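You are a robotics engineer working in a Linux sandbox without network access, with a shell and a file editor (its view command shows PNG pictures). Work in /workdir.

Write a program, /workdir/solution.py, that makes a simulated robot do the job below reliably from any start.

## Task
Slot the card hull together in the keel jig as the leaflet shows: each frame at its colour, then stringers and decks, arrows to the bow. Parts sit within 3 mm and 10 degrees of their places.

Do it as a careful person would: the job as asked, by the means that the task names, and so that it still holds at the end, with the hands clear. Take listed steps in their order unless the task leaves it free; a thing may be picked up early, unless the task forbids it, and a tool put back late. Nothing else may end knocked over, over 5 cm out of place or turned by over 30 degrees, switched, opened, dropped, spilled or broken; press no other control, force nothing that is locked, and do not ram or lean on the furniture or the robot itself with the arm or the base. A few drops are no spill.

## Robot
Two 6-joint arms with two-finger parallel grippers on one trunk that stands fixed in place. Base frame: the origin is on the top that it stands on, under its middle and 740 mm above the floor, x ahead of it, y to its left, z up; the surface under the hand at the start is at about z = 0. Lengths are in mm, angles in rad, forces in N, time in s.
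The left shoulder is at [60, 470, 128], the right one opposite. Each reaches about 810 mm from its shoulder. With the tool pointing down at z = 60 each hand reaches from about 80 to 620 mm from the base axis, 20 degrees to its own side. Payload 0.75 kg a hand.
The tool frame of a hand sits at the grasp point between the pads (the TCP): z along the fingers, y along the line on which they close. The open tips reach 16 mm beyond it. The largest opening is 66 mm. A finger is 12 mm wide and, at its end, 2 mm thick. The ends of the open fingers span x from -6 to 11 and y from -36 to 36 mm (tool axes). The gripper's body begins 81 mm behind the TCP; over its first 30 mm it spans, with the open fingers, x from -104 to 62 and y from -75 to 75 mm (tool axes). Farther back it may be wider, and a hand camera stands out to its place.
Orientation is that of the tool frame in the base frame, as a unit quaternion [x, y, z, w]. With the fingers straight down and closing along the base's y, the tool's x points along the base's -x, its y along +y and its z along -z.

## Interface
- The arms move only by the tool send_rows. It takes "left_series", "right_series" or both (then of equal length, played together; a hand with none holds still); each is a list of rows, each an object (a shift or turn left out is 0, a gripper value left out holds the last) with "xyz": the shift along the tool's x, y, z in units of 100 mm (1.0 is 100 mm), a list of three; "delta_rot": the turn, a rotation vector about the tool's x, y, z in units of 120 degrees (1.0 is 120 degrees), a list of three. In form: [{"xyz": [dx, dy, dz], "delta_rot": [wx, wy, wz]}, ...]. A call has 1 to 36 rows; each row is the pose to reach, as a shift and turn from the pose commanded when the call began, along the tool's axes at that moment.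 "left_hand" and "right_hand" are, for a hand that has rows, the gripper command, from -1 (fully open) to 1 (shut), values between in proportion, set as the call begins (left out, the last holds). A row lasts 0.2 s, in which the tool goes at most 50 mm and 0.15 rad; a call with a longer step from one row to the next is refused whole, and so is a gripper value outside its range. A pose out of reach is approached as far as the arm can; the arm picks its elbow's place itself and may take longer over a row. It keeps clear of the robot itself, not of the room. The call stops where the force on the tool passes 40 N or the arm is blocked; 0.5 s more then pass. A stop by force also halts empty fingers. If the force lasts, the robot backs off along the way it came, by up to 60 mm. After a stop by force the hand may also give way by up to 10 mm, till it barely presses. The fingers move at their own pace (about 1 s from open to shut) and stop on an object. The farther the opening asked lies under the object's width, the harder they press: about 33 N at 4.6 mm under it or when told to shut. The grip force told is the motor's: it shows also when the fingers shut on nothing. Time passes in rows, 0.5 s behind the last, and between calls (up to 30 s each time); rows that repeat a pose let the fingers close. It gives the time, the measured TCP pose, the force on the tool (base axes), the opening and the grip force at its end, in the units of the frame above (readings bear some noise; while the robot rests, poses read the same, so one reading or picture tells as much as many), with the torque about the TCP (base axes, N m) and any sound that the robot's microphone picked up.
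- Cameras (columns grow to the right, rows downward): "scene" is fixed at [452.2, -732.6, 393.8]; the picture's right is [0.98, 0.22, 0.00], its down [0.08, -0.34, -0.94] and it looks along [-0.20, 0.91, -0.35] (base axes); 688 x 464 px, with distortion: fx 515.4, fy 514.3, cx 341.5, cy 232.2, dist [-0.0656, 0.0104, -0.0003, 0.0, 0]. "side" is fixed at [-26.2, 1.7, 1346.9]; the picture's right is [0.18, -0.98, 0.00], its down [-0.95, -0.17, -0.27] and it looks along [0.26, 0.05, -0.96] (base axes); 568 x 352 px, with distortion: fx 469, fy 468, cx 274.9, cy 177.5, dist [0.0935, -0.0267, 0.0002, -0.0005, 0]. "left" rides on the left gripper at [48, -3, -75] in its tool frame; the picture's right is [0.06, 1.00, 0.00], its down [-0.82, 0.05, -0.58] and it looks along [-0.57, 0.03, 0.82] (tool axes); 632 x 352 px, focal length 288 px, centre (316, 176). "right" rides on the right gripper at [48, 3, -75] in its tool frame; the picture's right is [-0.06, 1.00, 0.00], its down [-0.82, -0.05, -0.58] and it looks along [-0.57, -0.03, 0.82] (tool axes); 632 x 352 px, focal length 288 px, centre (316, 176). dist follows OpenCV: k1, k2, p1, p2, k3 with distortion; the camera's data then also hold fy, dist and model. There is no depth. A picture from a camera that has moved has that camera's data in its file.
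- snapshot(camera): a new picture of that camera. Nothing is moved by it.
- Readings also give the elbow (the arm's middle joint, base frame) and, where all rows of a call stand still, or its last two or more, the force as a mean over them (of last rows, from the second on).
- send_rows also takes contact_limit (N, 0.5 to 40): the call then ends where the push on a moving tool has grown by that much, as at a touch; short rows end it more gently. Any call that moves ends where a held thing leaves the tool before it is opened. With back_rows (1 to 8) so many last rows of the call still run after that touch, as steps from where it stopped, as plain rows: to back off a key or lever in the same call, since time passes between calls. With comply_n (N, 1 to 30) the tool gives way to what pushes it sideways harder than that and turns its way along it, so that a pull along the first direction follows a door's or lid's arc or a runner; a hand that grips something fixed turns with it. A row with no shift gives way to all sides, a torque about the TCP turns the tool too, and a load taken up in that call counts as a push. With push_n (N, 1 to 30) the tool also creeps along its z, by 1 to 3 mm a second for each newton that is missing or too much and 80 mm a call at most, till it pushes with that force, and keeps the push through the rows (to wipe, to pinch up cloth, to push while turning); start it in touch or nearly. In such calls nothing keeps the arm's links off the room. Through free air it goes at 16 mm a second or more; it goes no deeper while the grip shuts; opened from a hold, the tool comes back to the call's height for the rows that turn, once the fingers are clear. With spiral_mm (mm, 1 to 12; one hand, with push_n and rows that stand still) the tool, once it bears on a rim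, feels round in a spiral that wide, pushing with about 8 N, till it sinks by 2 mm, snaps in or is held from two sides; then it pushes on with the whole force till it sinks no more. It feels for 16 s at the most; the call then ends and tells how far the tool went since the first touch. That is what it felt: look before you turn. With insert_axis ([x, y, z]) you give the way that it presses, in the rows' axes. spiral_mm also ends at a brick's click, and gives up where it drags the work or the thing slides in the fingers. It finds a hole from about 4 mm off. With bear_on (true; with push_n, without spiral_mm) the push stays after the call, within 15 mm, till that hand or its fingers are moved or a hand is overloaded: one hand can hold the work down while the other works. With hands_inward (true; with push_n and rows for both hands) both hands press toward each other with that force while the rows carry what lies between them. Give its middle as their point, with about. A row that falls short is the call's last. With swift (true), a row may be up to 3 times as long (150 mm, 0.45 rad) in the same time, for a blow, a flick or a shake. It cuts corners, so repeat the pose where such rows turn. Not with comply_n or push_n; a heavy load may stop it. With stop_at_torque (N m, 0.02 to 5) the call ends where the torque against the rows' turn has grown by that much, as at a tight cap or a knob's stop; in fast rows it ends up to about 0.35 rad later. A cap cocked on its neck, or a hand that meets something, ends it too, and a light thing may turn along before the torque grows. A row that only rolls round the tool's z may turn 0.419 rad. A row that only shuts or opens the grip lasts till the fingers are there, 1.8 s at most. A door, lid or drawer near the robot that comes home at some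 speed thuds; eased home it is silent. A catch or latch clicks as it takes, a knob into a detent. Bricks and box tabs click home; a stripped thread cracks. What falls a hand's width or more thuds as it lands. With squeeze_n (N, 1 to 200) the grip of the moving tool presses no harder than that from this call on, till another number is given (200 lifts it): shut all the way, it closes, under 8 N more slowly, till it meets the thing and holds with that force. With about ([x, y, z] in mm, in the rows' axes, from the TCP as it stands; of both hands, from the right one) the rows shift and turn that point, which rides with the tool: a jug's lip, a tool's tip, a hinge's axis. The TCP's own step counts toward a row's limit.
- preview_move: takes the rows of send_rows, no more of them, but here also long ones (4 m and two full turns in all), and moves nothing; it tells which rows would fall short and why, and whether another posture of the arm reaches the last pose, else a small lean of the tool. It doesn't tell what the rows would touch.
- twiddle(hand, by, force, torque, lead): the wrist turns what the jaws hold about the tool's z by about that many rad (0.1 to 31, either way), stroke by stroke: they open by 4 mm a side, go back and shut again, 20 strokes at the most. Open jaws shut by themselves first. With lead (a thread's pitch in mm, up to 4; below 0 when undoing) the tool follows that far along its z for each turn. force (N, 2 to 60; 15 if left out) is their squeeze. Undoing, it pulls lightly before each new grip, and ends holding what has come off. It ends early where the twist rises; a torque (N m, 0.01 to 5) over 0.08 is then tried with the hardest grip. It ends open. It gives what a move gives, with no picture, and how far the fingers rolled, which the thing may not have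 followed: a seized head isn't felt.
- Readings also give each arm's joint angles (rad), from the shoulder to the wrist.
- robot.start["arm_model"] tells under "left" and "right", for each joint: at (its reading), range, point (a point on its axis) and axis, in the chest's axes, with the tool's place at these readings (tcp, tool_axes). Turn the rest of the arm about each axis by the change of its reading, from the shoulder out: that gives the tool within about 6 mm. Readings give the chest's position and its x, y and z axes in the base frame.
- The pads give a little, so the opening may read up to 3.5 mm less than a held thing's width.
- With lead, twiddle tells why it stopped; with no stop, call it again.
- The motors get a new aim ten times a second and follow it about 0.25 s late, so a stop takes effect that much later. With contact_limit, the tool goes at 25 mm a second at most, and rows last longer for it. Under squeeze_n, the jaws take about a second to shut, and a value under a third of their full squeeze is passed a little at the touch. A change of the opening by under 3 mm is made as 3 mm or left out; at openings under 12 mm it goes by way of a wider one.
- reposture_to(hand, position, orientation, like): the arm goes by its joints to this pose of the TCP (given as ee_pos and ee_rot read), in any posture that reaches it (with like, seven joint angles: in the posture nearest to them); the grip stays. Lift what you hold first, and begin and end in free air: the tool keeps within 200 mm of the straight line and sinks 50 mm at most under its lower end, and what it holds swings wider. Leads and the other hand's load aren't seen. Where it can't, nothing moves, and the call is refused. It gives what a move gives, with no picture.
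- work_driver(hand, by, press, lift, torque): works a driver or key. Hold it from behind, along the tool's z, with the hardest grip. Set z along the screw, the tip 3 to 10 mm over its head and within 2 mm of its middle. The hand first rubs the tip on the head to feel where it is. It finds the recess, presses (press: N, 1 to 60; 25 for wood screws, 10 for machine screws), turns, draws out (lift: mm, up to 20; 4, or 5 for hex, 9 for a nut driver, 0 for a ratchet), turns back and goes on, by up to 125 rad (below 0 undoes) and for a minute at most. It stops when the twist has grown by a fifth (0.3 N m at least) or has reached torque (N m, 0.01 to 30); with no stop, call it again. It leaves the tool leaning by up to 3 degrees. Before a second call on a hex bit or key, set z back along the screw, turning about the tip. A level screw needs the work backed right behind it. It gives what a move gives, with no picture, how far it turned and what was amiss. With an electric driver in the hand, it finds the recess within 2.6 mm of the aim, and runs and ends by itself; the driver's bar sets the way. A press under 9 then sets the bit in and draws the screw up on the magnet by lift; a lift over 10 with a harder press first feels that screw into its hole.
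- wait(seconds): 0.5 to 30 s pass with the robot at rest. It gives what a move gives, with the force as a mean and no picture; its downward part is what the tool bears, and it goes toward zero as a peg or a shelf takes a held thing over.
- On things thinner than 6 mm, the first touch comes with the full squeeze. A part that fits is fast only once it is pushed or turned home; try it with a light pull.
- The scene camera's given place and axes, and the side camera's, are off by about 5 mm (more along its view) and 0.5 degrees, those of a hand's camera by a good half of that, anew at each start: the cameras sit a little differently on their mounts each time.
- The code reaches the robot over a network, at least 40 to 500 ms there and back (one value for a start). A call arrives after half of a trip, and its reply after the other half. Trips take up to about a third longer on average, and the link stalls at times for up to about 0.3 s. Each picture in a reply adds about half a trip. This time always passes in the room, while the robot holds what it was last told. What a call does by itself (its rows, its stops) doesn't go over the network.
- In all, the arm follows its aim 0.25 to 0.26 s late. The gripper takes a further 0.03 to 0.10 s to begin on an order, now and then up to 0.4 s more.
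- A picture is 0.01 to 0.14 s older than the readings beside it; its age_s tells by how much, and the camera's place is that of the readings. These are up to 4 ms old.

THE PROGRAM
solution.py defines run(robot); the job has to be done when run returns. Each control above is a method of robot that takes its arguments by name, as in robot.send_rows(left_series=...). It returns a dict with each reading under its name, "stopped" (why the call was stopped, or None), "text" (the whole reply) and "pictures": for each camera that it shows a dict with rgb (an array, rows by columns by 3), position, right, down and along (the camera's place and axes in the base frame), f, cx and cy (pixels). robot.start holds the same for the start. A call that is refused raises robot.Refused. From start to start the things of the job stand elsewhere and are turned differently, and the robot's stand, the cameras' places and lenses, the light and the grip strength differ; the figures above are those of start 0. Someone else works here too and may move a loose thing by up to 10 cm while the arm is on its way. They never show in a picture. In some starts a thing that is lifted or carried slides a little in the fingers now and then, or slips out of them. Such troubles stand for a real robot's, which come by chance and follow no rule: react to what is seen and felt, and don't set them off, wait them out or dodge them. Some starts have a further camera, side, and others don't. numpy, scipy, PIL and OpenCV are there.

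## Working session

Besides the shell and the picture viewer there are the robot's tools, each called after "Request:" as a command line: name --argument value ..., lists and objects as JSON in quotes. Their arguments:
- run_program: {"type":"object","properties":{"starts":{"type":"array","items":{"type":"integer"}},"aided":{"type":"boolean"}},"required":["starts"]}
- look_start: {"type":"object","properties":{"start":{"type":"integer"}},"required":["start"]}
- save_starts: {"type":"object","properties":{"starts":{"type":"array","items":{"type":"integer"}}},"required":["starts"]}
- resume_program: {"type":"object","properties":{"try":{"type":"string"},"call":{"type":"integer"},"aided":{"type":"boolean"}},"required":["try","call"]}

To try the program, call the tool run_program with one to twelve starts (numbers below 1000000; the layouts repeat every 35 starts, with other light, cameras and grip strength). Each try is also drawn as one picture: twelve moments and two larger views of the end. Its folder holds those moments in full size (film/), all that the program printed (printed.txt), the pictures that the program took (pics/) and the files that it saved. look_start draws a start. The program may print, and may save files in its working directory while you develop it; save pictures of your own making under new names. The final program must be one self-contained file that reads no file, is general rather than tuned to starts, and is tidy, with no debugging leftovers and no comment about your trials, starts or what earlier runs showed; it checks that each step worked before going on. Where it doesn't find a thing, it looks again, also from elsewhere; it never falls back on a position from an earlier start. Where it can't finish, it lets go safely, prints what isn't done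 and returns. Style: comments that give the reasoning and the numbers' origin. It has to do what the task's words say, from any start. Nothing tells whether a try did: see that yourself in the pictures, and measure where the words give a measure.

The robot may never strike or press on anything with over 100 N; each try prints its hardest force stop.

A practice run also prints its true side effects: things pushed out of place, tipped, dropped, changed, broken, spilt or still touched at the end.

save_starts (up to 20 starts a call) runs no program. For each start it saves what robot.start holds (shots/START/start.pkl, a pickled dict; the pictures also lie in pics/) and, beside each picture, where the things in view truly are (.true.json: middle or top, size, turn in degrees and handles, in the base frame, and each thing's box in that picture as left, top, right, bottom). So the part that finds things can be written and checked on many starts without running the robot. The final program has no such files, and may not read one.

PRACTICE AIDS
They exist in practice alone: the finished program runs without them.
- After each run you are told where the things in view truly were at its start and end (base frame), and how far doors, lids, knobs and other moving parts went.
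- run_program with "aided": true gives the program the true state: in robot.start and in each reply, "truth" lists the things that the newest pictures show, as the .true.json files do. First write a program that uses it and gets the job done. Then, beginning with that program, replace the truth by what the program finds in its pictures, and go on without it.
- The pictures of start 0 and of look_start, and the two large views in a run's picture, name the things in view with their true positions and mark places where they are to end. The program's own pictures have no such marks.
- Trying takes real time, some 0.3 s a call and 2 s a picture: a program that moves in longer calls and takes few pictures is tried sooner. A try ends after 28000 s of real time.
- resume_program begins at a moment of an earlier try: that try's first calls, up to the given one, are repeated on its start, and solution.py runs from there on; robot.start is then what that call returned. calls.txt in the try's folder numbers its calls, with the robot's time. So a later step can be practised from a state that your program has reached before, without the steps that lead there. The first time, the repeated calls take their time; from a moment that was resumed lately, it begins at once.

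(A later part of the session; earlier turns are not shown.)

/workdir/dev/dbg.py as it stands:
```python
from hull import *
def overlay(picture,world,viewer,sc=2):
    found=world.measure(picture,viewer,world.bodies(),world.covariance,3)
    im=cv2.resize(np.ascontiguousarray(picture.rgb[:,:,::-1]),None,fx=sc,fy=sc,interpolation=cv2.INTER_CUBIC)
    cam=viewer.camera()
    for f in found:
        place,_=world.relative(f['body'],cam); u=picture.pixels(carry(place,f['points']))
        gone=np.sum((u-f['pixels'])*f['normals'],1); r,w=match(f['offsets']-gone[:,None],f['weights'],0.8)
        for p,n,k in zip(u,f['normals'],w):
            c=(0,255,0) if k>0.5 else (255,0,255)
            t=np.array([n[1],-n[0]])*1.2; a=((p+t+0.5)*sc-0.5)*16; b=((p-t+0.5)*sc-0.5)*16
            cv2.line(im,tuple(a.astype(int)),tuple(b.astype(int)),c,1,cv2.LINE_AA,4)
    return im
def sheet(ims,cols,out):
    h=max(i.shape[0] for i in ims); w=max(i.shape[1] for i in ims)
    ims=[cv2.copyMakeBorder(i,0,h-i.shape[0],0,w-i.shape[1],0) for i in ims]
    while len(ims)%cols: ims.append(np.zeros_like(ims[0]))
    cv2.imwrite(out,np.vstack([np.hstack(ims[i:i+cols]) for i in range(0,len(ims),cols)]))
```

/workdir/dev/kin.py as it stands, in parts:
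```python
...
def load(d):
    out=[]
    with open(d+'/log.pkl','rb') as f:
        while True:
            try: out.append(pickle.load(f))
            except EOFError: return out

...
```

```bash
cd /workdir; ls runs/006_start0 runs/006_start0/ov | head -30; head -c 9000 runs/006_start0/printed.txt; cat dev/kin.py | head -60
```

```text
runs/006_start0:
calls.txt
film
film.png
log.pkl
ov
pics
printed.txt
solution.py

runs/006_start0/ov:
000_fixed.jpg
000_left.jpg
000_right.jpg
001_left.jpg
002_left.jpg
003_left.jpg
004_right.jpg
005_left.jpg
006_right.jpg
007_left.jpg
008_right.jpg
009_left.jpg
010_right.jpg
011_left.jpg
012_right.jpg
013_left.jpg
014_right.jpg
015_left.jpg
016_right.jpg
      see 000 f True 0.71/431 0.7s
      see 000 l True 0.66/504 0.7s tool [-7.9  4.1 -0.5 -1.6  0.1  2.1]
      see 000 r True 0.69/383 0.6s tool [-2.1 -0.3  3.   2.6  3.7 -3.5]
FIT_IN keel
PICK left keel  grasp [ 0. 40. 32.] z [0.0, -0.17, -0.98]
     8.0 c2 l 18 to [137.8  44.3 104.1] miss [-0.5  0.9  0.8 -0.   0.2  0. ] open 35.9 F [-24.  16.  -6.]
      see 001 l True 0.72/276 0.1s tool [ 0.2  0.2 -0.7 -0.2  0.   0.1] | keel 0.77/121 by [ 0.1  0.1 -0.   0.  -0.1 -0. ] at [138.2   4.9   6. ] -0
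    10.5 c4 l  7 to [137.9  44.4  54.1] miss [-0.9  0.8 -3.7  0.4  0.1  0.3] open 35.9 F [ 4. -2.  6.]
      see 002 l True 0.73/213 0.1s tool [ 0.3  0.1  0.  -0.   0.1  0.1]
    12.0 c6 l  2 to [137.9  44.4  54.2] miss [ 0.4 -0.9 -0.7  0.2 -0.2 -0.1] open 35.9 F [-13.  10.  -0.]
    13.7 c7 l  5 to [138.3  43.5  53.5] miss [ 0.1 -0.2  0.2 -0.2  0.   0. ] open 2.7 F [ 19. -13.   5.]
    15.4 c8 l  5 to [138.4  43.3  78.7] miss [-0.1  0.6 -0.1  0.2 -0.1 -0.3] open 2.7 F [ 1. -0. -8.]
    17.1 c9 l  5 to [138.3  44.  135.5] miss [ 0.9  1.   0.7  0.1 -0.4  0.1] open 2.7 F [-21.  17.  -6.]
    20.4 c10 l 13 to [-118.    43.6  135.4] miss [ 0.4  0.2  0.9  0.1 -0.2 -0.1] open 2.7 F [ 7. -9. -2.]
    26.2 c12 r 11 to [-218.9 -103.3  127.4] miss [-1.1 -1.6 -1.5 -0.3  0.2 -0.1] open 65.9 F [1. 2. 6.]
      see 003 l True 0.76/320 0.1s tool [ 0.4  0.5  0.6 -0.  -0.1  0.1] | keel 0.67/136 by [-0.4 -0.3 -0.6  0.   0.5 -0. ] off [-0.5  0.3 75.1  0.2  0.1 -0.1]
      see 004 r True 0.72/606 0.1s tool [-0.3 -1.5 -0.7  0.5 -0.   0.2] | keel 0.69/275 by [-0.1  0.1  0.   0.1  0.1 -0. ] off [-0.6  0.5 75.1  0.3  0.2 -0.2]
SET_IN left keel
    29.1 c15 l  7 to [-118.    43.8   83.9] miss [-0.5  1.  -1.1  0.4 -0.1  0.1] open 2.7 F [ 1. -2.  6.]
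      see 005 l True 0.76/336 0.1s tool [ 0.3  0.  -0.1 -0.   0.1  0.1] | keel 0.73/136 by [ 0.3  0.  -0.  -0.  -0.4 -0.1] off [ 0.1  1.3 20.5  0.3 -0.3  0.2]
      see 006 r True 0.65/217 0.1s tool [-0.2 -0.1  0.2 -0.1  0.2 -0.1] | keel 0.63/381 by [-0.1  0.1 -0.   0.1  0.1  0. ] off [ 0.   1.4 20.3  0.4 -0.2  0.2]
    31.1 c18 l  2 to [-118.    43.8   83.9] miss [ 0.  -0.3  0.7 -0.1  0.2 -0.2] open 2.7 F [-2.  2. -4.]
    32.2 c19 l  2 to [-118.    43.8   83.9] miss [-0.8  1.2 -2.5 -0.   0.1 -0.1] open 2.7 F [ 1. -0. -3.]
    33.3 c20 l  2 to [-118.    43.8   83.9] miss [ 0.5 -1.3  1.5 -0.2 -0.  -0.1] open 2.7 F [-4.  8. -5.]
    34.4 c21 l  2 to [-118.    43.8   83.9] miss [ 0.2  0.7 -0.5  0.2 -0.1  0.2] open 2.7 F [ 6. -9.  2.]
    35.5 c22 l  2 to [-118.    43.8   83.9] miss [-0.2 -0.8  0.3 -0.1 -0.1 -0.1] open 2.7 F [-3.  2. -5.]
    37.1 c23 l  5 to [-118.2   43.    74.2] miss [-0.2  0.2 -0.7  0.2  0.1  0. ] open 2.7 F [ 1. -1.  5.]
    38.8 c24 l  5 to [-118.4   43.2   59.8] miss [ 0.3 -0.5  5.9 -0.3 -0.2  0. ] open 2.7 F [ 1.  0. 21.]
    40.1 c25 l  3 to [-118.1   42.6   58.9] miss [ 0.  -0.   6.8 -0.   0.  -0. ] open 2.7 F [-2.  5. 19.]
      see 007 l True 0.78/299 0.1s tool [ 0.3  0.1  0.1  0.  -0.   0. ] | keel 0.62/147 by [ 0.   0.3 -0.4 -0.7 -0.  -0.1] off [ 0.4 -0.9  3.6 -0.9 -0.2 -0.1]
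      see 008 r True 0.73/245 0.1s tool [-0.1  0.1  0.4 -0.   0.   0. ] | keel 0.32/364 by [-0.2 -0.3 -0.2 -0.2  0.2  0. ] off [ 0.2 -1.2  3.4 -1.1 -0.  -0.1]
    42.5 c28 l  4 to [-117.9   42.8   80.3] miss [ 0.1 -0.2 -2.1  0.3  0.2 -0.1] open 2.7 F [ -1.   0. -11.]
    43.6 c29 l  2 to [-118.1   43.    85.1] miss [ 1.1 -1.1  0.3 -0.1 -0.2 -0.2] open 2.7 F [ 0.  0. -9.]
      see 009 l True 0.77/344 0.1s tool [ 0.2 -0.3  0.3 -0.  -0.  -0.1] | keel 0.67/132 by [-0.   0.1 -0.2  0.3 -0.1 -0. ] off [ 1.3 -1.5 22.4  0.2 -0.3 -0.3]
      see 010 r True 0.68/230 0.1s tool [-0.2 -0.   0.2 -0.1  0.1  0. ] | keel 0.33/387 by [-0.2 -0.  -0.2  0.   0.2 -0. ] off [ 1.  -1.4 22.   0.2 -0.1 -0.3]
    45.6 c32 l  2 to [-118.    43.2   85.3] miss [-0.4  0.1 -0.9 -0.1 -0.1 -0. ] open 2.7 F [ 4. -8. -5.]
    47.3 c33 l  5 to [-118.3   43.3   74.4] miss [-0.5  0.7 -1.1  0.  -0.  -0. ] open 2.7 F [1. 0. 6.]
    49.0 c34 l  5 to [-118.8   44.    61. ] miss [ 0.6 -0.5  4.7 -0.3 -0.3  0.2] open 2.7 F [ 1. -0. 18.]
    50.3 c35 l  3 to [-118.2   43.5   59.6] miss [ 0.2 -0.3  6.1 -0.2 -0.   0. ] open 2.7 F [ 1.  1. 20.]
      see 011 l True 0.78/318 0.1s tool [-0.1 -0.   0.  -0.   0.  -0. ] | keel 0.58/165 by [ 0.9 -0.9  0.1 -0.9 -0.9 -0.2] off [ 1.1 -1.3  2.9 -1.4 -1.3 -0.1]
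      see 012 r True 0.71/241 0.2s tool [ 0.2  0.1  0.   0.1 -0.  -0. ] | keel 0.31/370 by [-0.2  0.2  0.1  0.1  0.2  0. ] off [ 0.7 -0.9  3.  -1.3 -1.1 -0.1]
    52.8 c38 l  4 to [-118.4   43.4   79.9] miss [-0.3 -0.9 -1.2  0.1  0.  -0.2] open 2.7 F [ -2.  -1. -11.]
    54.0 c39 l  2 to [-118.2   43.2   85.6] miss [ 0.5 -1.4 -0.1 -0.2  0.  -0. ] open 2.7 F [-7. 11. -2.]
      see 013 l True 0.79/352 0.1s tool [0.1 0.  0.2 0.1 0.  0. ] | keel 0.68/133 by [-0.2  0.1 -0.3  0.3  0.1  0.1] off [ 0.3 -1.4 22.   0.1  0.1  0.1]
      see 014 r True 0.63/233 0.1s tool [-0.1  0.1  0.1 -0.   0.  -0. ] | keel 0.31/379 by [-0.2  0.3  0.2  0.2  0.3  0. ] off [-0.  -1.  22.1  0.3  0.4  0.1]
    55.9 c42 l  2 to [-118.    43.1   85.5] miss [-0.1 -0.5 -1.2  0.1  0.  -0.2] open 2.7 F [  7. -13.  -2.]
    57.0 c43 l  2 to [-118.    43.1   85.5] miss [-0.1 -0.4 -0.8  0.1  0.  -0.1] open 2.7 F [ 5. -9. -4.]
    58.7 c44 l  5 to [-118.1   42.8   74.7] miss [-0.3  0.4  0.1  0.  -0.   0. ] open 2.7 F [ 1. -0.  6.]
    60.4 c45 l  5 to [-118.3   43.2   61.1] miss [ 0.3 -0.3  4.5 -0.3 -0.2  0. ] open 2.7 F [ 3. -2. 17.]
    61.6 c46 l  3 to [-118.1   42.9   60.8] miss [ 0.1 -0.1  4.9 -0.2 -0.   0. ] open 2.7 F [-1.  1. 16.]
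      see 015 l True 0.78/312 0.1s tool [ 0.1 -0.1  0.1  0.  -0.  -0. ] | keel 0.72/132 by [-0.4  0.2 -2.3  0.3  0.5 -0. ] off [-0.1 -0.6  0.1  0.   0.4 -0.1]
      see 016 r True 0.72/273 0.2s tool [ 0.1 -0.1 -0.   0.1  0.  -0.1] | keel 0.66/356 by [-0.1 -0.2 -0.2 -0.1  0.1  0. ] off [-0.2 -0.7 -0.1 -0.1  0.4 -0. ]
LET_GO left keel
    64.3 c49 l  5 to [-117.9   42.7   65.6] miss [-0.5  0.6 -3.1  0.2  0.1 -0. ] open 15.8 F [-1.  2. -5.]
    66.4 c50 l  7 to [-118.4   43.3  114.1] miss [ 0.3  0.1  1.9 -0.1 -0.1 -0.1] open 15.8 F [ 0. -1. -8.]
      see 017 l True 0.76/381 0.1s tool [-0.1 -0.3  0.1 -0.1  0.   0. ] | keel 0.76/119 by [ 0.4 -0.3 -0.2  0.1 -0.6  0.1] off [ 0.2 -1.  -0.3 -0.  -0.2  0. ]
      see 018 r True 0.73/285 0.2s tool [ 0.  -0.1 -0.1  0.  -0.   0. ] | keel 0.65/376 by [-0.3  0.3  0.1 -0.   0.3 -0. ] off [-0.1 -0.7 -0.2 -0.   0.1  0. ]
FIT_IN red frame
PICK left red frame  grasp [-13.   0.  40.] z [0.34, 0.0, -0.94]
    73.5 c53 l 17 to [-15.5 -40.2 104. ] miss [-0.4 -0.3 -0.1 -0.2  0.1  0.3] open 35.7 F [-7. 16. -2.]
      see 019 l True 0.70/438 0.2s tool [0.3 0.4 0.1 0.1 0.  0.1] | red frame 0.72/43 by [ 0.1 -0.   0.  -0.1 -0.  -0.1] at [  0.1 -40.    6. ] 0
    75.8 c55 l  6 to [-15.5 -40.1  61.9] miss [-0.8 -0.6 -0.8 -0.   0.1  0.3] open 35.7 F [ 2. -3.  5.]
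      see 020 l True 0.71/556 0.1s tool [ 0.5  0.2 -0.2  0.   0.  -0. ]
    78.0 c57 l  5 to [-15.8 -40.5  60.8] miss [ 0.1  0.3  0.3  0.1 -0.   0. ] open 3.1 F [ 2. -5.  0.]
    79.7 c58 l  5 to [-15.7 -40.2  86.1] miss [ 0.5 -0.   1.3 -0.   0.1  0.1] open 3.1 F [ 0. -1. -8.]
    81.4 c59 l  5 to [-15.3 -40.2 142.9] miss [-0.2 -0.9  2.  -0.2  0.3  0.2] open 3.1 F [ 1. -0. -9.]
    84.5 c60 l 12 to [-133.7  149.3  142.9] miss [ 0.  -1.   0.7 -0.3 -0.   0.2] open 3.1 F [  6. -11.   2.]
    87.2 c61 r  8 to [-112.8  -46.1  135.5] miss [ 0.5  0.4  1.4 -0.  -0.1  0.2] open 65.9 F [-10. -15.  -1.]
      see 021 l True 0.76/352 0.1s tool [0.7 0.2 0.6 0.2 0.1 0.1] | red frame 0.81/35 by [-0.4  0.3  3.8  0.4 -2.6 -0.2] off [-0.4 -0.9 77.   0.2 -2.7 -0.1]
      see 022 r True 0.66/294 0.1s tool [-1.1  0.2 -0.3  0.4  0.4  0.8] | red frame 0.67/29 by [ 0.7 -0.  -1.4 -0.   0.6 -0. ] off [ 0.3 -0.9 75.5  0.2 -2.1 -0.1]
SET_IN left red frame
    89.9 c64 l  6 to [-132.1  149.3  101.1] miss [-0.8  0.5 -1.3  0.3  0.1 -0.1] open 3.1 F [-1. -2.  6.]
      see 023 l True 0.71/213 0.1s tool [ 0.1 -0.2 -0.  -0.  -0.1 -0. ] | red frame 0.78/38 by [ 0.   0.1  0.   0.  -0.1  0.1] off [-0.8  0.5 30.6  0.3 -0.   0. ]
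      see 024 r True 0.66/278 0.1s tool [ 0.5 -0.5 -0.3 -0.2 -0.  -0.2] | red frame 0.62/21 by [ 0.   0.  -0.2  0.   0.1  0. ] off [-0.8  0.4 30.4  0.3  0.1  0. ]
    91.9 c67 l  2 to [-132.3  149.4  101.3] miss [ 0.3 -0.4 -0.4 -0.1  0.2  0.2] open 3.1 F [ 0.  0. -9.]
    93.5 c68 l  5 to [-132.   149.1   90.9] miss [ 0.2  0.1 -0.   0.2  0.1 -0. ] open 3.1 F [-1. -1.  6.]
    95.6 c69 l  7 to [-131.9  149.2   67.3] miss [ 0.4  0.5  3.4 -0.2 -0.2  0.2] open 3.1 F [-1. -2. 16.]
    96.7 c70 l  2 to [-131.5  149.6   67.3] miss [-0.  -0.2  3.4 -0.1 -0.1 -0. ] open 3.1 F [-1. -0. 16.]
      see 025 l True 0.67/189 0.1s tool [-0.1  0.1  0.3  0.  -0.1 -0. ] | red frame 0.76/34 by [-2.3  0.1 -0.7  0.1  2.2  0.2] off [-1.6 -0.   1.2  0.   2.1  0.5]
      see 026 r True 0.65/267 0.1s tool [-0.3  0.   0.2 -0.  -0.   0.1] | red frame 0.83/16 by [ 1.2  0.  -0.8  0.  -0.2  0. ] off [-0.4  0.   0.3  0.   1.9  0.5]
LET_GO leimport numpy as np, pickle
from scipy.spatial.transform import Rotation as Rot
DOWN = np.array([[-1.,0,0],[0,1,0],[0,0,-1]])
def Rz(d): return Rot.from_euler('z', d, degrees=True).as_matrix()
def Ry(d): return Rot.from_euler('y', d, degrees=True).as_matrix()
def Rx(d): return Rot.from_euler('x', d, degrees=True).as_matrix()
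def rv(w): return Rot.from_rotvec(w).as_matrix()
def lg(R): return Rot.from_matrix(R).as_rotvec()
def T(R=np.eye(3), p=(0,0,0)):
    M=np.eye(4); M[:3,:3]=R; M[:3,3]=p; return M
inv=np.linalg.inv
J6=[0,1,3,4,5,6]
class Kin:
    def __init__(s, start, name):
        m=start['arm_model'][name]
        s.q0=np.array(m['at'])[J6]; s.rng=np.array(m['range'])[J6]
        c=np.array([0,0,128.])
        s.pt=np.array(m['point'])[J6]+c; s.ax=np.array(m['axis'])[J6]; s.ax/=np.linalg.norm(s.ax,axis=1)[:,None]
        s.T0=T(Rot.from_matrix(np.array(m['tool_axes']).T).as_matrix(), np.array(m['tcp'])+c)
    def fk(s,q,jac=False):
        M=np.eye(4); A=[];P=[]
        for i in range(6):
            A.append(M[:3,:3]@s.ax[i]); P.append(M[:3,:3]@s.pt[i]+M[:3,3])
            R=rv(s.ax[i]*(q[i]-s.q0[i])); M=M@T(R,s.pt[i]-R@s.pt[i])
        M=M@s.T0
        if not jac: return M
        A=np.array(A);P=np.array(P)
        return M, np.vstack([np.cross(A,M[:3,3]-P).T, A.T])
    def ik(s,G,q):
        q=np.array(q,float)
        for _ in range(60):
            M,J=s.fk(q,True); e=np.r_[G[:3,3]-M[:3,3], lg(G[:3,:3]@M[:3,:3].T)]
            if np.abs(e[:3]).max()<1e-3 and np.abs(e[3:]).max()<1e-5:
                return q if np.all(q>s.rng[:,0]) and np.all(q<s.rng[:,1]) else None
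            d=np.linalg.solve(J,e); q+=d*min(1,0.3/np.abs(d).max())
        return None
def read_T(r,name): return T(Rot.from_quat(r[name+'_ee_rot']).as_matrix(), r[name+'_ee_pos'])
def read_q(r,name): return np.array(r[name+'_joint angles'])[J6]

class Log:
    """Robot wrapper that records every call."""
    def __init__(s, robot):
        s._r=robot; s.start=robot.start; s.Refused=robot.Refused; s.f=open('log.pkl','wb'); s.put('start',{},robot.start)
    def put(s,n,k,r): pickle.dump((n,k,r),s.f); s.f.flush()
    def note(s,n,v): s.put('note',n,v)
    def __getattr__(s,n):
        def f(**k):
            try: r=getattr(s._r,n)(**k)
            except s._r.Refused as e:
                s.put(n,k,{'refused':str(e)}); raise
            s.put(n,k,r); return r
        return f
def load(d):
    out=[]
    with open(d+'/log.pkl','rb') as f:
        while True:
            try: out.append(pickle.load(f))
            except EOFError: return out

class Arm:
```

View /workdir/start0/pics/000_scene.png

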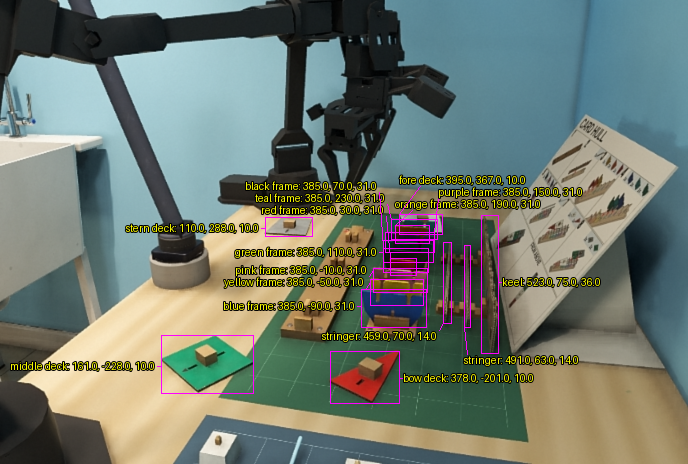

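```bash
cd /workdir; grep -n "FIT_IN\|TROUBLE\|!!" runs/006_start0/printed.txt | cut -c1-250; awk '/FIT_IN orange/,/FIT_IN green/' runs/006_start0/printed.txt | cut -c1-200; awk '/FIT_IN black/,0' runs/006_start0/printed.txt | cut -c1-220 | head -40; cat runs/006_start0/calls.txt | head -20
```

```text
4:FIT_IN keel
58:FIT_IN red frame
86:FIT_IN orange frame
114:FIT_IN yellow frame
144:FIT_IN green frame
172:FIT_IN teal frame
200:FIT_IN blue frame
230:FIT_IN purple frame
261:FIT_IN pink frame
297:FIT_IN black frame
323:   !! send_rows stopped in row 8 (right hand): the force on the tool passed its limit at 42 N (the readings are from after the stop); the commanded pose is now the measured one | t_elbow: [78.0, -360.2, 412.9] / right joints allow a turn about th
324:TROUBLE the right arm stopped: stopped in row 8 (right hand): the force on the tool passed its limit at 42 N (the readings are from after the stop); the commanded pose is now the measured one
FIT_IN orange frame
PICK left orange frame  grasp [-13.   0.  40.] z [0.34, 0.0, -0.94]
   104.0 c77 l  7 to [-15.5 120.7 104. ] miss [ 0.7 -2.   0.5  0.1  0.1  0.1] open 36.1 F [-10.   8.   0.]
      see 029 l True 0.74/447 0.1s tool [ 0.4  0.2 -0.1 -0.  -0.1  0. ] | orange frame 0.45/53 by [-0.1 -0.4 -0.   0.   0.   0.6] at [ -0.  119.5   6. ] -0
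   106.3 c79 l  6 to [-15.6 120.   61.9] miss [-0.7  0.3  0.4 -0.   0.2  0.1] open 36.1 F [ 2. -1.  6.]
      see 030 l True 0.72/460 0.1s tool [ 0.4  0.2 -0.1 -0.  -0.   0. ]
   108.5 c81 l  5 to [-16.  120.6  62.2] miss [-0.3  0.4 -0.1  0.1  0.   0. ] open 3.1 F [-2.  2. -0.]
   110.1 c82 l  5 to [-16.3 121.   87.1] miss [ 0.8 -0.5  1.3 -0.4 -0.3  0.1] open 3.1 F [ 1.  0. -9.]
   111.8 c83 l  5 to [-15.4 120.5 144.1] miss [-0.9  0.7  1.  -0.3 -0.4  0.1] open 3.1 F [  2.   0. -10.]
   113.9 c84 l  7 to [-133.7  107.6  144.3] miss [ 0.6  0.5  0.2 -0.1 -0.2 -0.1] open 3.1 F [  6. -12.  -0.]
   115.1 c85 r  2 to [-112.9  -87.7  135.7] miss [ 1.   1.2  0.3  0.3 -0.1  0.2] open 65.9 F [ 9. 16. -1.]
      see 031 l True 0.73/388 0.1s tool [ 0.4 -0.3  0.2  0.2  0.2  0. ] | orange frame 0.68/46 by [-1.5 -0.8  0.5 -0.9 -1.8 -0. ] off [-1.3 -0.5 72.8 -0.8 -1.7 -0.2]
      see 032 r True 0.68/374 0.1s tool [ 0.2 -0.7 -0.4  0.   0.1 -0.1] | orange frame 0.62/38 by [ 1.4  0.3 -0.7  0.2 -0.   0. ] off [ 0.2 -0.2 72.2 -0.6 -1.7 -0.2]
SET_IN left orange frame
   117.6 c88 l  5 to [-131.8  107.5  105. ] miss [ 0.4  0.9 -1.7  0.  -0.1  0.2] open 3.1 F [-1. -3.  8.]
      see 033 l True 0.68/241 0.1s tool [-0.6  0.2 -0.4  0.  -0.2 -0. ] | orange frame 0.66/43 by [ 0.5  0.2  0.1  0.2 -0.3 -0. ] off [ 0.6  1.3 30.   0.2 -0.7  0.1]
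      see 034 r True 0.66/377 0.1s tool [-0.2  0.4  0.8  0.1 -0.1  0.1] | orange frame 0.65/33 by [ 0.2 -0.  -0.3 -0.   0.3 -0. ] off [ 0.9  1.3 29.6  0.1 -0.4  0.1]
   119.6 c91 l  2 to [-132.4  107.5  105.3] miss [ 0.6  0.4  0.6 -0.2  0.  -0. ] open 3.1 F [  1.  -1. -10.]
   121.2 c92 l  5 to [-131.8  108.    95.9] miss [ 0.1  0.4  0.2  0.  -0.1 -0.2] open 3.1 F [ 0. -0.  7.]
   123.6 c93 l  8 to [-131.6  108.4   71.3] miss [-0.2 -0.3  1.1  0.   0.  -0. ] open 3.1 F [-0. -1. 11.]
   124.6 c94 l  2 to [-131.8  108.1   71.3] miss [ 0.  -0.1  1.   0.   0.   0. ] open 3.1 F [-4.  4.  9.]
      see 035 l True 0.63/288 0.1s tool [-0.  -0.3  0.3  0.2 -0.1  0.1] | orange frame 0.56/41 by [-0.2 -0.1  0.  -0.1  0.3  0. ] off [ 0.4  0.  -0.6  0.   0.2 -0.1]
      see 036 r True 0.68/356 0.1s tool [-0.  -0.   0.1 -0.  -0.   0. ] | orange frame 0.68/27 by [-0.1  0.3  0.2  0.3  0.5  0. ] off [ 0.4  0.3 -0.4  0.3  0.7 -0.1]
LET_GO left orange frame
   127.2 c97 l  5 to [-131.8  107.7   72.7] miss [-0.3  0.6 -1.1  0.5  0.   0.1] open 16.2 F [-0.  4. -5.]
   129.1 c98 l  6 to [-132.2  108.3  114.1] miss [-0.9 -0.4  1.   0.2 -0.   0.1] open 16.2 F [ 0. -0. -9.]
      see 037 l True 0.68/350 0.1s tool [ 0.7 -0.3  0.4 -0.1  0.2  0. ] | orange frame 0.67/55 by [-0.2  0.1  0.5  0.1 -1.   0.2] off [ 0.2  0.3  0.1  0.4 -0.3  0. ]
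      see 038 r True 0.67/346 0.1s tool [ 0.6 -0.1 -0.   0.1  0.  -0.1] | orange frame 0.70/33 by [-0.5 -0.   0.5 -0.   0.3 -0. ] off [-0.4  0.3  0.6  0.4  0.   0. ]
FIT_IN yellow frame
   132.7 c101 r  9 to [-113.  -266.4  146.7] miss [-1.   0.7 -1.8 -0.  -0.1  0.1] open 65.9 F [11.  8. -1.]
PICK left yellow frame  grasp [-13.   0.  40.] z [0.5, 0.0, -0.87]
   136.0 c102 l 13 to [ -18.2 -119.9  103.3] miss [ 0.4 -1.  -0.2  0.  -0.1 -0.3] open 36.1 F [-8. 22. -2.]
      see 039 l True 0.73/444 0.1s tool [ 0.1  1.  -0.6  0.1 -0.   0.1] | yellow frame 0.58/47 by [ 0.  -0.1  0.  -0.  -0.   0.1] at [  -0.1 -120.     6.1] -0
   138.3 c104 l  6 to [ -18.2 -120.    61.4] miss [-0.2  0.4 -1.7  0.3  0.1 -0.1] open 36.1 F [ 1. -4.  5.]
      see 040 l True 0.70/547 0.1s tool [ 0.3 -0.1  0.   0.1 -0.   0. ]
   139.9 c106 l  2 to [ -18.2 -120.    61.4] miss [-0.6  1.  -0.3  0.1  0.1  0.1] open 36.1 F [ 10. -28.  -1.]
   141.0 c107 l  2 to [ -18.2 -120.    61.4] miss [-0.2 -0.5 -0.1 -0.3 -0.2 -0.1] open 36.1 F [-6. 14.  1.]
   142.7 c108 l  5 to [ -18.3 -120.4   61.3] miss [ 0.3 -0.1  0.1 -0.  -0.  -0. ] open 2.7 F [  7. -17.   3.]
   144.4 c109 l  5 to [ -18.  -120.6   86.4] miss [-0.3 -0.1  1.4 -0.2 -0.  -0. ] open 2.7 F [ 0. -0. -7.]
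   146.0 c110 l  5 to [ -18.3 -120.7  143.2] miss [-0.5  0.6 -0.3  0.1  0.2  0.2] open 2.7 F [-10.  27.  -7.]
   148.9 c111 l 11 to [-136.1   65.8  143.4] miss [ 0.9  0.7  1.3 -0.  -0.1 -0.1] open 2.7 F [  4. -14.   0.]
   151.6 c112 r  9 to [-113.   -82.   129.4] miss [ 1.5 -0.3  1.2 -0.1 -0.1 -0.1] open 65.9 F [ -9. -14.  -2.]
      see 041 l True 0.73/561 0.1s tool [ 0.9 -0.2  0.1  0.2  0.1  0.2] | yellow frame 0.65/71 by [-5.6 -0.6 -1.5 -1.1  4.   0.6] off [-4.6 -0.5 72.2 -1.   4.   0.6]
      see 042 r True 0.67/393 0.1s tool [ 0.3 -0.  -0.6  0.1  0.2  0.3] | yellow frame 0.55/62 by [ 3.4  0.   0.1 -0.  -1.8 -0. ] off [-1.1 -0.4 72.3 -1.   2.2  0.6]
SET_IN left yellow frame
   154.4 c115 l  6 to [-136.1   65.5  104.4] miss [-0.4 -0.1 -2.   0.1  0.2 -0.1] open 2.7 F [-0.  3.  4.]
      see 043 l True 0.70/302 0.1s tool [ 0.2  0.2 -0.3  0.1  0.   0. ] | yellow frame 0.57/46 by [-0.4 -0.1  0.1  0.   0.1 -0.1] off [-1.   0.1 29.7  0.2  0.4 -0.2]
      see 044 r True 0.67/394 0.1s tool [-0.2 -0.1  0.2  0.   0.1  0.1] | yellow frame 0.64/49 by [ 0.3  0.1  0.2  0.  -0.3  0.1] off [-0.5  0.2 30.1  0.2  0.1 -0.2]
   156.9 c118 l  5 to [-136.3   65.7   92.2] miss [-0.3  0.1 -0.3  0.  -0.1 -0.1] open 2.7 F [-1. -2.  7.]
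   159.0 c119 l  7 to [-136.5   65.7   70.1] miss [-0.4 -1.4  2.2 -0.1 -0.1  0.2] open 2.7 F [-3.  0.  9.]
   160.1 c120 l  2 to [-137.    64.4   70.1] miss [ 0.1  0.3  1.1  0.1  0.1 -0.1] open 2.7 F [-1.  5.  7.]
      see 045 l True 0.63/160 0.1s tool [-0.1  0.8 -0.3 -0.3  0.1 -0. ] | yellow frame 0.62/65 by [ 0.6  0.   1.3  0.2 -1.5 -0.2] off [-0.8 -0.1  0.2  0.3 -1.4 -0.4]
      see 046 r True 0.67/374 0.1s tool [ 0.4 -0.2  0.1  0.   0.1 -0. ] | yellow frame 0.71/41 by [ 0.9  0.  -0.4  0.  -0.2 -0. ] off [ 0.2 -0.1 -0.2  0.3 -1.6 -0.4]
LET_GO left yellow frame
   162.7 c123 l  5 to [-137.    65.5   71. ] miss [-0.2 -0.3 -0.6  0.   0.   0. ] open 15.8 F [-2.  4. -4.]
   164.5 c124 l  6 to [-137.2   65.2  113.2] miss [-0.1 -1.8  0.5 -0.3  0.1 -0. ] open 15.8 F [ 1. -0. -9.]
      see 047 l True 0.73/444 0.1s tool [-0.3  0.   0.   0.  -0.1 -0.1] | yellow frame 0.61/50 by [-0.2  0.   0.3 -0.2  1.3  0.6] off [ 0.  -0.   0.1  0.1 -0.3  0.2]
      see 048 r True 0.67/384 0.1s tool [-0.3 -0.2  0.2 -0.  -0.   0. ] | yellow frame 0.71/54 by [ 0.   0.1 -0.1  0.1  0.1 -0. ] off [ 0.   0.  -0.1  0.2 -0.1  0.2]
FIT_IN green frame
FIT_IN black frame
   342.7 c260 l  5 to [-115.9  145.1  146. ] miss [ 0.4  0.6  0.   0.3 -0.5 -0.2] open 65.5 F [ 9. -8. -1.]
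PICK right black frame  grasp [-13.   0.  40.] z [0.57, 0.0, -0.82]
   345.4 c261 r 10 to [-19.5   0.  102.8] miss [ 0.2  1.4  0.9 -0.2  0.2  0.2] open 35.7 F [-10. -32.  -3.]
      see 099 r True 0.70/791 0.1s tool [-1.5 -1.4 -1.1  0.2 -0.1 -0.1] | black frame 0.72/62 by [-0.2  0.2  0.   0.   0.   0.1] at [-0.3  0.2  5.9] -0
   347.7 c263 r  6 to [-19.7   0.2  60.7] miss [ 0.5 -1.4  0.   0.2  0.  -0.1] open 35.7 F [1. 7. 5.]
      see 100 r True 0.69/999 0.1s tool [ 0.1  0.3 -0.  -0.1  0.1  0. ]
   349.2 c265 r  2 to [-19.5   0.1  60.7] miss [ 0.6 -1.   1.2 -0.   0.  -0.2] open 35.7 F [-10. -30.  -2.]
   350.3 c266 r  2 to [-19.5   0.1  60.7] miss [ 0.4  0.3  0.4  0.1 -0.1 -0. ] open 35.7 F [0. 1. 5.]
   352.0 c267 r  5 to [-19.1   0.4  61.1] miss [ 0.   0.3 -0.2  0.1  0.   0. ] open 2.7 F [ 7. 20.  2.]
   353.6 c268 r  5 to [-19.1   0.7  86. ] miss [-0.6  1.1  5.1  0.5  0.1  0.1] open 2.7 F [-2. -6. -7.]
   355.4 c269 r  5 to [-19.7   1.8 143.3] miss [-1.   1.2 -0.4  0.   0.3  0.3] open 2.7 F [ -7. -24.  -4.]
   358.5 c270 r 12 to [-136.8 -186.   143.3] miss [-0.2 -0.3  0.7  0.4 -0.   0. ] open 2.7 F [ 3. 17. -0.]
   361.0 c271 l  9 to [-115.9  -39.1  128.5] miss [-0.1  1.9 -0.2 -0.  -0.2 -0. ] open 65.5 F [-6. 10. -3.]
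      see 101 r True 0.68/594 0.1s tool [ 0.5 -0.9  0.4  0.3 -0.3  0.2] | black frame 0.71/77 by [ 0.6 -0.2 -0.2 -0.2  0.2 -0.3] off [ 1.6 -0.1 73.8  0.3 -0.  -0.1]
      see 102 l True 0.75/445 0.1s tool [ 0.4 -0.7  0.4  0.1  0.   0. ] | black frame 0.80/53 by [-0.4 -0.   0.6 -0.1 -0.2  0. ] off [ 1.2 -0.2 74.5  0.2 -0.2 -0.1]
SET_IN right black frame
   363.7 c274 r  6 to [-137.  -186.2  102.7] miss [ 0.6  0.8  1.1  0.1  0.  -0.1] open 2.7 F [0. 2. 7.]
      see 103 r True 0.68/319 0.1s tool [ 0.   0.3 -0.6  0.   0.1  0. ] | black frame 0.62/69 by [-0.1  0.1 -0.1  0.   0.1  0.2] off [ 0.4  1.3 32.4  0.1  0.2  0.1]
      see 104 l True 0.75/420 0.1s tool [-0.3  0.7  0.1  0.  -0.   0. ] | black frame 0.82/43 by [-0.1  0.   0.   0.   0.  -0. ] off [ 0.3  1.2 32.4  0.2  0.3  0.1]
   365.6 c277 r  2 to [-137.  -186.2  102.8] miss [ 0.5 -0.5 -1.3 -0.   0.1 -0.1] open 2.7 F [ 3. 11. -2.]
   366.7 c278 r  2 to [-137.  -186.2  102.8] miss [ 0.2  0.7  0.6  0.  -0.1  0. ] open 2.7 F [ 1. -0. -9.]
   367.8 c279 r  2 to [-137.  -186.2  102.8] miss [-0.8  1.6  0.2  0.4  0.2  0. ] open 2.7 F [ 2. 14. -1.]
   368.9 c280 r  2 to [-137.  -186.2  102.8] miss [ 0.3 -0.6  0.5 -0.1 -0.3 -0. ] open 2.7 F [2. 8. 1.]
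   370.0 c281 r  2 to [-137.  -186.2  102.8] miss [-0.4  1.  -0.   0.2  0.1 -0.1] open 2.7 F [ -3. -13.   1.]
   371.7 c282 r  5 to [-137.4 -185.2   92.8] miss [ 0.8  0.6  2.   0.2 -0.3  0.1] open 2.7 F [-2.  1. 10.]
   !! send_rows stopped in row 8 (right hand): the force on the tool passed its limit at 42 N (the readings are from after the stop); the commanded pose is now the measured one | t_elbow: [78.0, -360.2, 412.9] / right jo
TROUBLE the right arm stopped: stopped in row 8 (right hand): the force on the tool passed its limit at 42 N (the readings are from after the stop); the commanded pose is now the measured one
   374.1 c283 r  8 to [-136.6 -184.6   68.7] miss [ 2.3 -0.6 22.4  1.5 -1.8 -0.5] open 2.9 F [-2. -2.  2.]
Traceback (most recent call last):
  File "/workdir/dev/wrap.py", line 70, in main
    try: H.run(Log(robot))
         ~~~~~^^^^^^^^^^^^
  File "solution.py", line 1360, in run
    Job(robot).run()
    ~~~~~~~~~~~~~~^^
  File "solution.py", line 1356, in run
    self.fit_in(part)
    ~~~~~~~~~~~^^^^^^
  File "/workdir/dev/wrap.py", line 61, in g
1 3.7 s reposture_to
2 8.0 s send_rows
3 8.2 s snapshot
4 10.5 s send_rows
5 10.7 s snapshot
6 12.0 s send_rows
7 13.7 s send_rows
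8 15.4 s send_rows
9 17.1 s send_rows
10 20.4 s send_rows
11 21.4 s reposture_to
12 26.2 s send_rows
13 26.4 s snapshot
14 26.8 s snapshot
15 29.1 s send_rows
16 29.3 s snapshot
17 29.7 s snapshot
18 31.1 s send_rows
19 32.2 s send_rows
20 33.3 s send_rows
```

View /workdir/runs/006_start0/film.png

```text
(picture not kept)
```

```bash
cd /workdir; cat dev/t4.py | head -50; cat dev/t6.py; python3 - <<'E'
import json,glob,numpy as np
for s in range(35):
    T={}
    for f in glob.glob(f'shots/{s}/pics/*.true.json'):
        d=json.load(open(f))
        for t in (d if isinstance(d,list) else d.get('things',d)):
            T.setdefault(t['name'],t)
    if s==0: print(list(T)); print(T['bow deck'])
E
```

```text
from dbg import *; import pickle,json,time,sys
np.set_printoptions(suppress=True,linewidth=220,precision=1)
def truth(s):
    T={}
    for n in('side','scene','left','right'):
        for t in json.load(open(f'../shots/{s}/pics/000_{n}.true.json'))['things']: T[t['name']]=t
    return T
W={}
for s in range(int(sys.argv[1]),int(sys.argv[2])):
    st=pickle.load(open(f'../shots/{s}/start.pkl','rb')); T=truth(s); o=np.array(T['black frame']['centre'])
    w=World(); w.hands=[Hand(w,n,st) for n in('left','right')]
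    for h in w.hands: h.mount=mount_from_fingers(Picture(st['pictures'][h.name]),h.mount,h.opening)[0]
    blank=Shape().screen([(x,y,z) for x,z in mirrored([(25,0),(46,50)]) for y in(-2,2)]).done()
    for sl in RACK_SLOTS:
        b=Body(w,'f',blank); b.put(sl,spread(.1,.1)); w.parts.append(b)
    b=Body(w,'keel',keel_shape()); b.put(KEEL_REST,spread(1,.5)); w.parts.append(b)
    V=[(p:=Picture(st['pictures']['scene']),FixedCamera(w,p))]+[(Picture(st['pictures'][h.name]),h) for h in w.hands]
    sup=[]
    for p,v in V: w.see(p,v,far=True); sup.append(round(w.bench.support,2))
    for b in w.parts[:9]: b.anchor=None
    c=rack_colours(w,V[1:])
    for col,sl in zip(c or [],RACK_SLOTS):
        b=Body(w,col,frame_shape(col)); b.put(sl,spread(.3,1)); w.parts.append(b)
    print(s,sup,c=='blue yellow pink red black green purple orange teal'.split() or c)
    B=w.base()[0]
    for d in DECKS:
        b=Body(w,d,deck_shape(d)); t=T.get(d+' deck'); out=''
        for p,v in V:
            t0=time.time(); m,sc=spot(w,p,v,b,lambda P:(np.abs(carry(inv(B),P)[:,:2]-(270,80))<(280,470)).all(1))
            if m is None: out+='  -'+' '*24; continue
            e=(m[:2,3]+o[:2]-t['centre'][:2]); a=(heading(m)-t['yaw']-90+180)%360-180
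            out+=f'  {sc:5.2f} {e[0]:5.0f} {e[1]:5.0f} {a:5.0f} '+('!' if norm(e)>25 and sc>0.25 else ' ')
        print(f'   {d:7}',out,round(time.time()-t0,2))
# planning only: which hand/grasp for each part in the six bench positions
from hull import *; import pickle,time
np.set_printoptions(suppress=True,linewidth=220,precision=1)
class R: start=pickle.load(open('../shots/0/start.pkl','rb'))
for bx in(335,385):
  for by in(20,70,120):
    J=Job(R); w=J.world; w.stand=shift(bx,by); print('bench',bx,by)
    cols='blue yellow pink red black green purple orange teal'.split()
    J.keel.put(KEEL_REST,SNUG)
    for c,f in zip(FRAMES,J.frames): f.put(RACK_SLOTS[cols.index(c)],SNUG)
    for f,r in zip(J.stringers,STRINGER_RESTS): f.put(r,SNUG)
    for p in J.parts[:12]:
        t0=time.time(); seat=KEEL_SEAT@p.seat; m,h,g=J.plan(p,[p.place,seat])
        tools=[p.place@g,carried(p.place,g),carried(seat,g),seat@g]
        if m<0: print('  ',p.name,'NONE',m); continue
        o=J.other(h); others=[balls(h,t,h.joints(t)) for t in tools]; pt=seat[:3,3]+(0,0,30); best=None
        views=[((f+off,d,hh),gaze(o,pt,f+off,d,hh),d/300+abs(off)/90+hh/600) for f in p.facings for off in(0,20,-20,40,-40) for d in(190,230,280,340,420) for hh in(120,170)]
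        for k,t,_ in sorted(views,key=lambda v:v[2]):
            if t[2,3]>CARRY+25 and ease(o,[t],others)>0.5: best=k; break
        print(f'   {p.name:14}{h.name:6} m {m:.2f} ease {ease(h,tools):.2f} at {carry(g,TIP)} lean {np.degrees(np.arccos(-g[2,2])):.0f} elbow {min(h.joints(t)[2] for t in tools):.2f} view {best} {time.time()-t0:.1f}')
['keel', 'red frame', 'orange frame', 'yellow frame', 'green frame', 'teal frame', 'blue frame', 'purple frame', 'pink frame', 'black frame', 'stringer', 'bow deck', 'fore deck', 'middle deck', 'stern deck']
{'name': 'bow deck', 'centre': [378.0, -201.0, 10.0], 'size': [104.0, 63.0, 19.0], 'yaw': -116.0, 'tilt': 0, 'foot_top_z': [0.0, 19.0], 'box': [355, 169, 386, 198]}
```

```bash
cd /workdir; cat > dev/truths.py <<'E'
import json,numpy as np
def truth(s):
    T={}
    for n in('side','scene','left','right'):
        try: L=json.load(open(f'/workdir/shots/{s}/pics/000_{n}.true.json'))['things']
        except FileNotFoundError: continue
        for t in L: T[t['name']]=t
    return T
if __name__=='__main__':
    for s in range(35):
        T=truth(s); o=np.array(T['black frame']['centre'][:2])
        print(s,o,*[f"{d} {(np.array(T[d+' deck']['centre'][:2])-o).astype(int)} {T[d+' deck']['yaw']:.0f}" if d+' deck' in T else d+' ?' for d in('bow','fore','middle','stern')],sep=' | ')
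E
python3 dev/truths.py
```

```text
0 | [385.  70.] | bow [  -7 -271] -116 | fore [ 10 297] 103 | middle [-224 -298] 58 | stern [-275  218] 93
1 | [385.  70.] | bow [  48 -344] -73 | fore [ -7 253] 158 | middle [-283 -184] 140 | stern [-239  200] -74
2 | [385.  20.] | bow [-101 -324] -78 | fore [ 89 363] 86 | middle [-291 -116] 78 | stern [-198  253] -9
3 | [335.  20.] | bow [  80 -273] -90 | fore [ 87 319] -13 | middle [-133 -318] 104 | stern [-167  297] 33
4 | [385.  20.] | bow [  63 -290] -53 | fore [ 27 263] -25 | middle [-305 -136] 60 | stern [-180  263] 50
5 | [335.  70.] | bow [  22 -292] 157 | fore [ 42 401] -110 | middle [-182 -278] -66 | stern [-186  257] 8
6 | [335.  20.] | bow [  -8 -258] -56 | fore [ 26 363] 96 | middle [-200 -251] 111 | stern [-142  339] 145
7 | [385.  70.] | bow [ -63 -259] 73 | fore [  7 331] 84 | middle [-225 -162] 93 | stern [-167  348] -43
8 | [385.  20.] | bow [  -6 -251] -100 | fore [ -5 379] 47 | middle [-271 -282] 72 | stern [-262  219] 126
9 | [335.  20.] | bow [  38 -300] 114 | fore [-52 335] 72 | middle [-197 -277] 74 | stern [-216  265] -108
10 | [335.  20.] | bow [ -40 -259] -173 | fore [ 17 326] -52 | middle [-237 -294] 138 | stern [-249  280] -25
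11 | [385. 120.] | bow [  47 -239] -126 | fore [ 13 267] 173 | middle [-237 -265] 6 | stern [-177  269] 137
12 | [335. 120.] | bow [ -32 -298] -148 | fore [-24 315] 38 | middle [-233 -266] -148 | stern [-310  112] 151
13 | [335.  70.] | bow [ -40 -317] 78 | fore [-64 337] -32 | middle [-197 -341] -72 | stern [-220   59] 46
14 | [335.  20.] | bow [  12 -319] 59 | fore [130 328] -23 | middle [-248 -289] 120 | stern [-225  274] 114
15 | [385.  70.] | bow [  84 -317] -128 | fore [ -7 316] 30 | middle [ -96 -321] 67 | stern [-246  185] -167
16 | [335.  20.] | bow [  16 -248] 67 | fore [ 47 284] -56 | middle [-190 -265] 89 | stern [-246  220] 52
17 | [335.  20.] | bow [-142 -263] -139 | fore [ 90 378] -74 | middle [-266 -161] 92 | stern [-243  247] -127
18 | [335.  20.] | bow [  35 -281] 144 | fore [ 60 309] -58 | middle [-216 -294] -27 | stern [-170  308] -5
19 | [385.  20.] | bow [  54 -239] -70 | fore [ 73 311] 96 | middle [-276 -280] -88 | stern [-137  299] -138
20 | [335.  20.] | bow [ -92 -345] -32 | fore [ 54 313] 72 | middle [-257 -243] 0 | stern [-234  261] 165
21 | [385.  20.] | bow [ -33 -314] -106 | fore [ -6 383] 160 | middle [-326 -171] 52 | stern [-275  271] -91
22 | [385.  70.] | bow [  42 -233] -22 | fore [  2 281] 27 | middle [-281 -237] 152 | stern [-178  416] 149
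23 | [385.  70.] | bow [ -13 -297] 79 | fore [-26 262] 105 | middle [-251 -272] -93 | stern [-228  191] -85
24 | [335.  20.] | bow [  39 -238] -29 | fore [  5 419] -41 | middle [-129 -298] 52 | stern [-286  287] 69
25 | [385.  20.] | bow [ -20 -302] -57 | fore [107 344] -139 | middle [-189 -316] -13 | stern [-134  302] 64
26 | [335. 120.] | bow [  96 -299] 148 | fore [  6 293] -173 | middle [-257 -248] 125 | stern [-314   96] 110
27 | [385.  20.] | bow [ -16 -256] -142 | fore [ 40 263] -179 | middle [-215 -134] 53 | stern [-214  309] 64
28 | [335. 120.] | bow [ -78 -291] -141 | fore [-94 308] -175 | middle [-237 -261] 76 | stern [-269  179] -89
29 | [385.  20.] | bow [ -17 -313] 12 | fore [-31 330] 113 | middle [-179 -327] 140 | stern [-241  290] 4
30 | [335.  70.] | bow [ 137 -315] 167 | fore [ -2 388] -111 | middle [ -95 -291] -99 | stern [-256  198] 103
31 | [385.  70.] | bow [  38 -305] -128 | fore [ 24 288] -60 | middle [-203 -315] 65 | stern [-130  324] 92
32 | [335.  20.] | bow [  19 -215] -1 | fore [100 325] -170 | middle [-311 -290] -37 | stern [-244  305] -176
33 | [335.  20.] | bow [  43 -308] 168 | fore [ 96 310] -74 | middle [-154 -286] -105 | stern [-226  207] -76
34 | [385.  70.] | bow [ -37 -272] 55 | fore [ 26 330] -12 | middle [-265 -219] 154 | stern [-261  106] 1
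```

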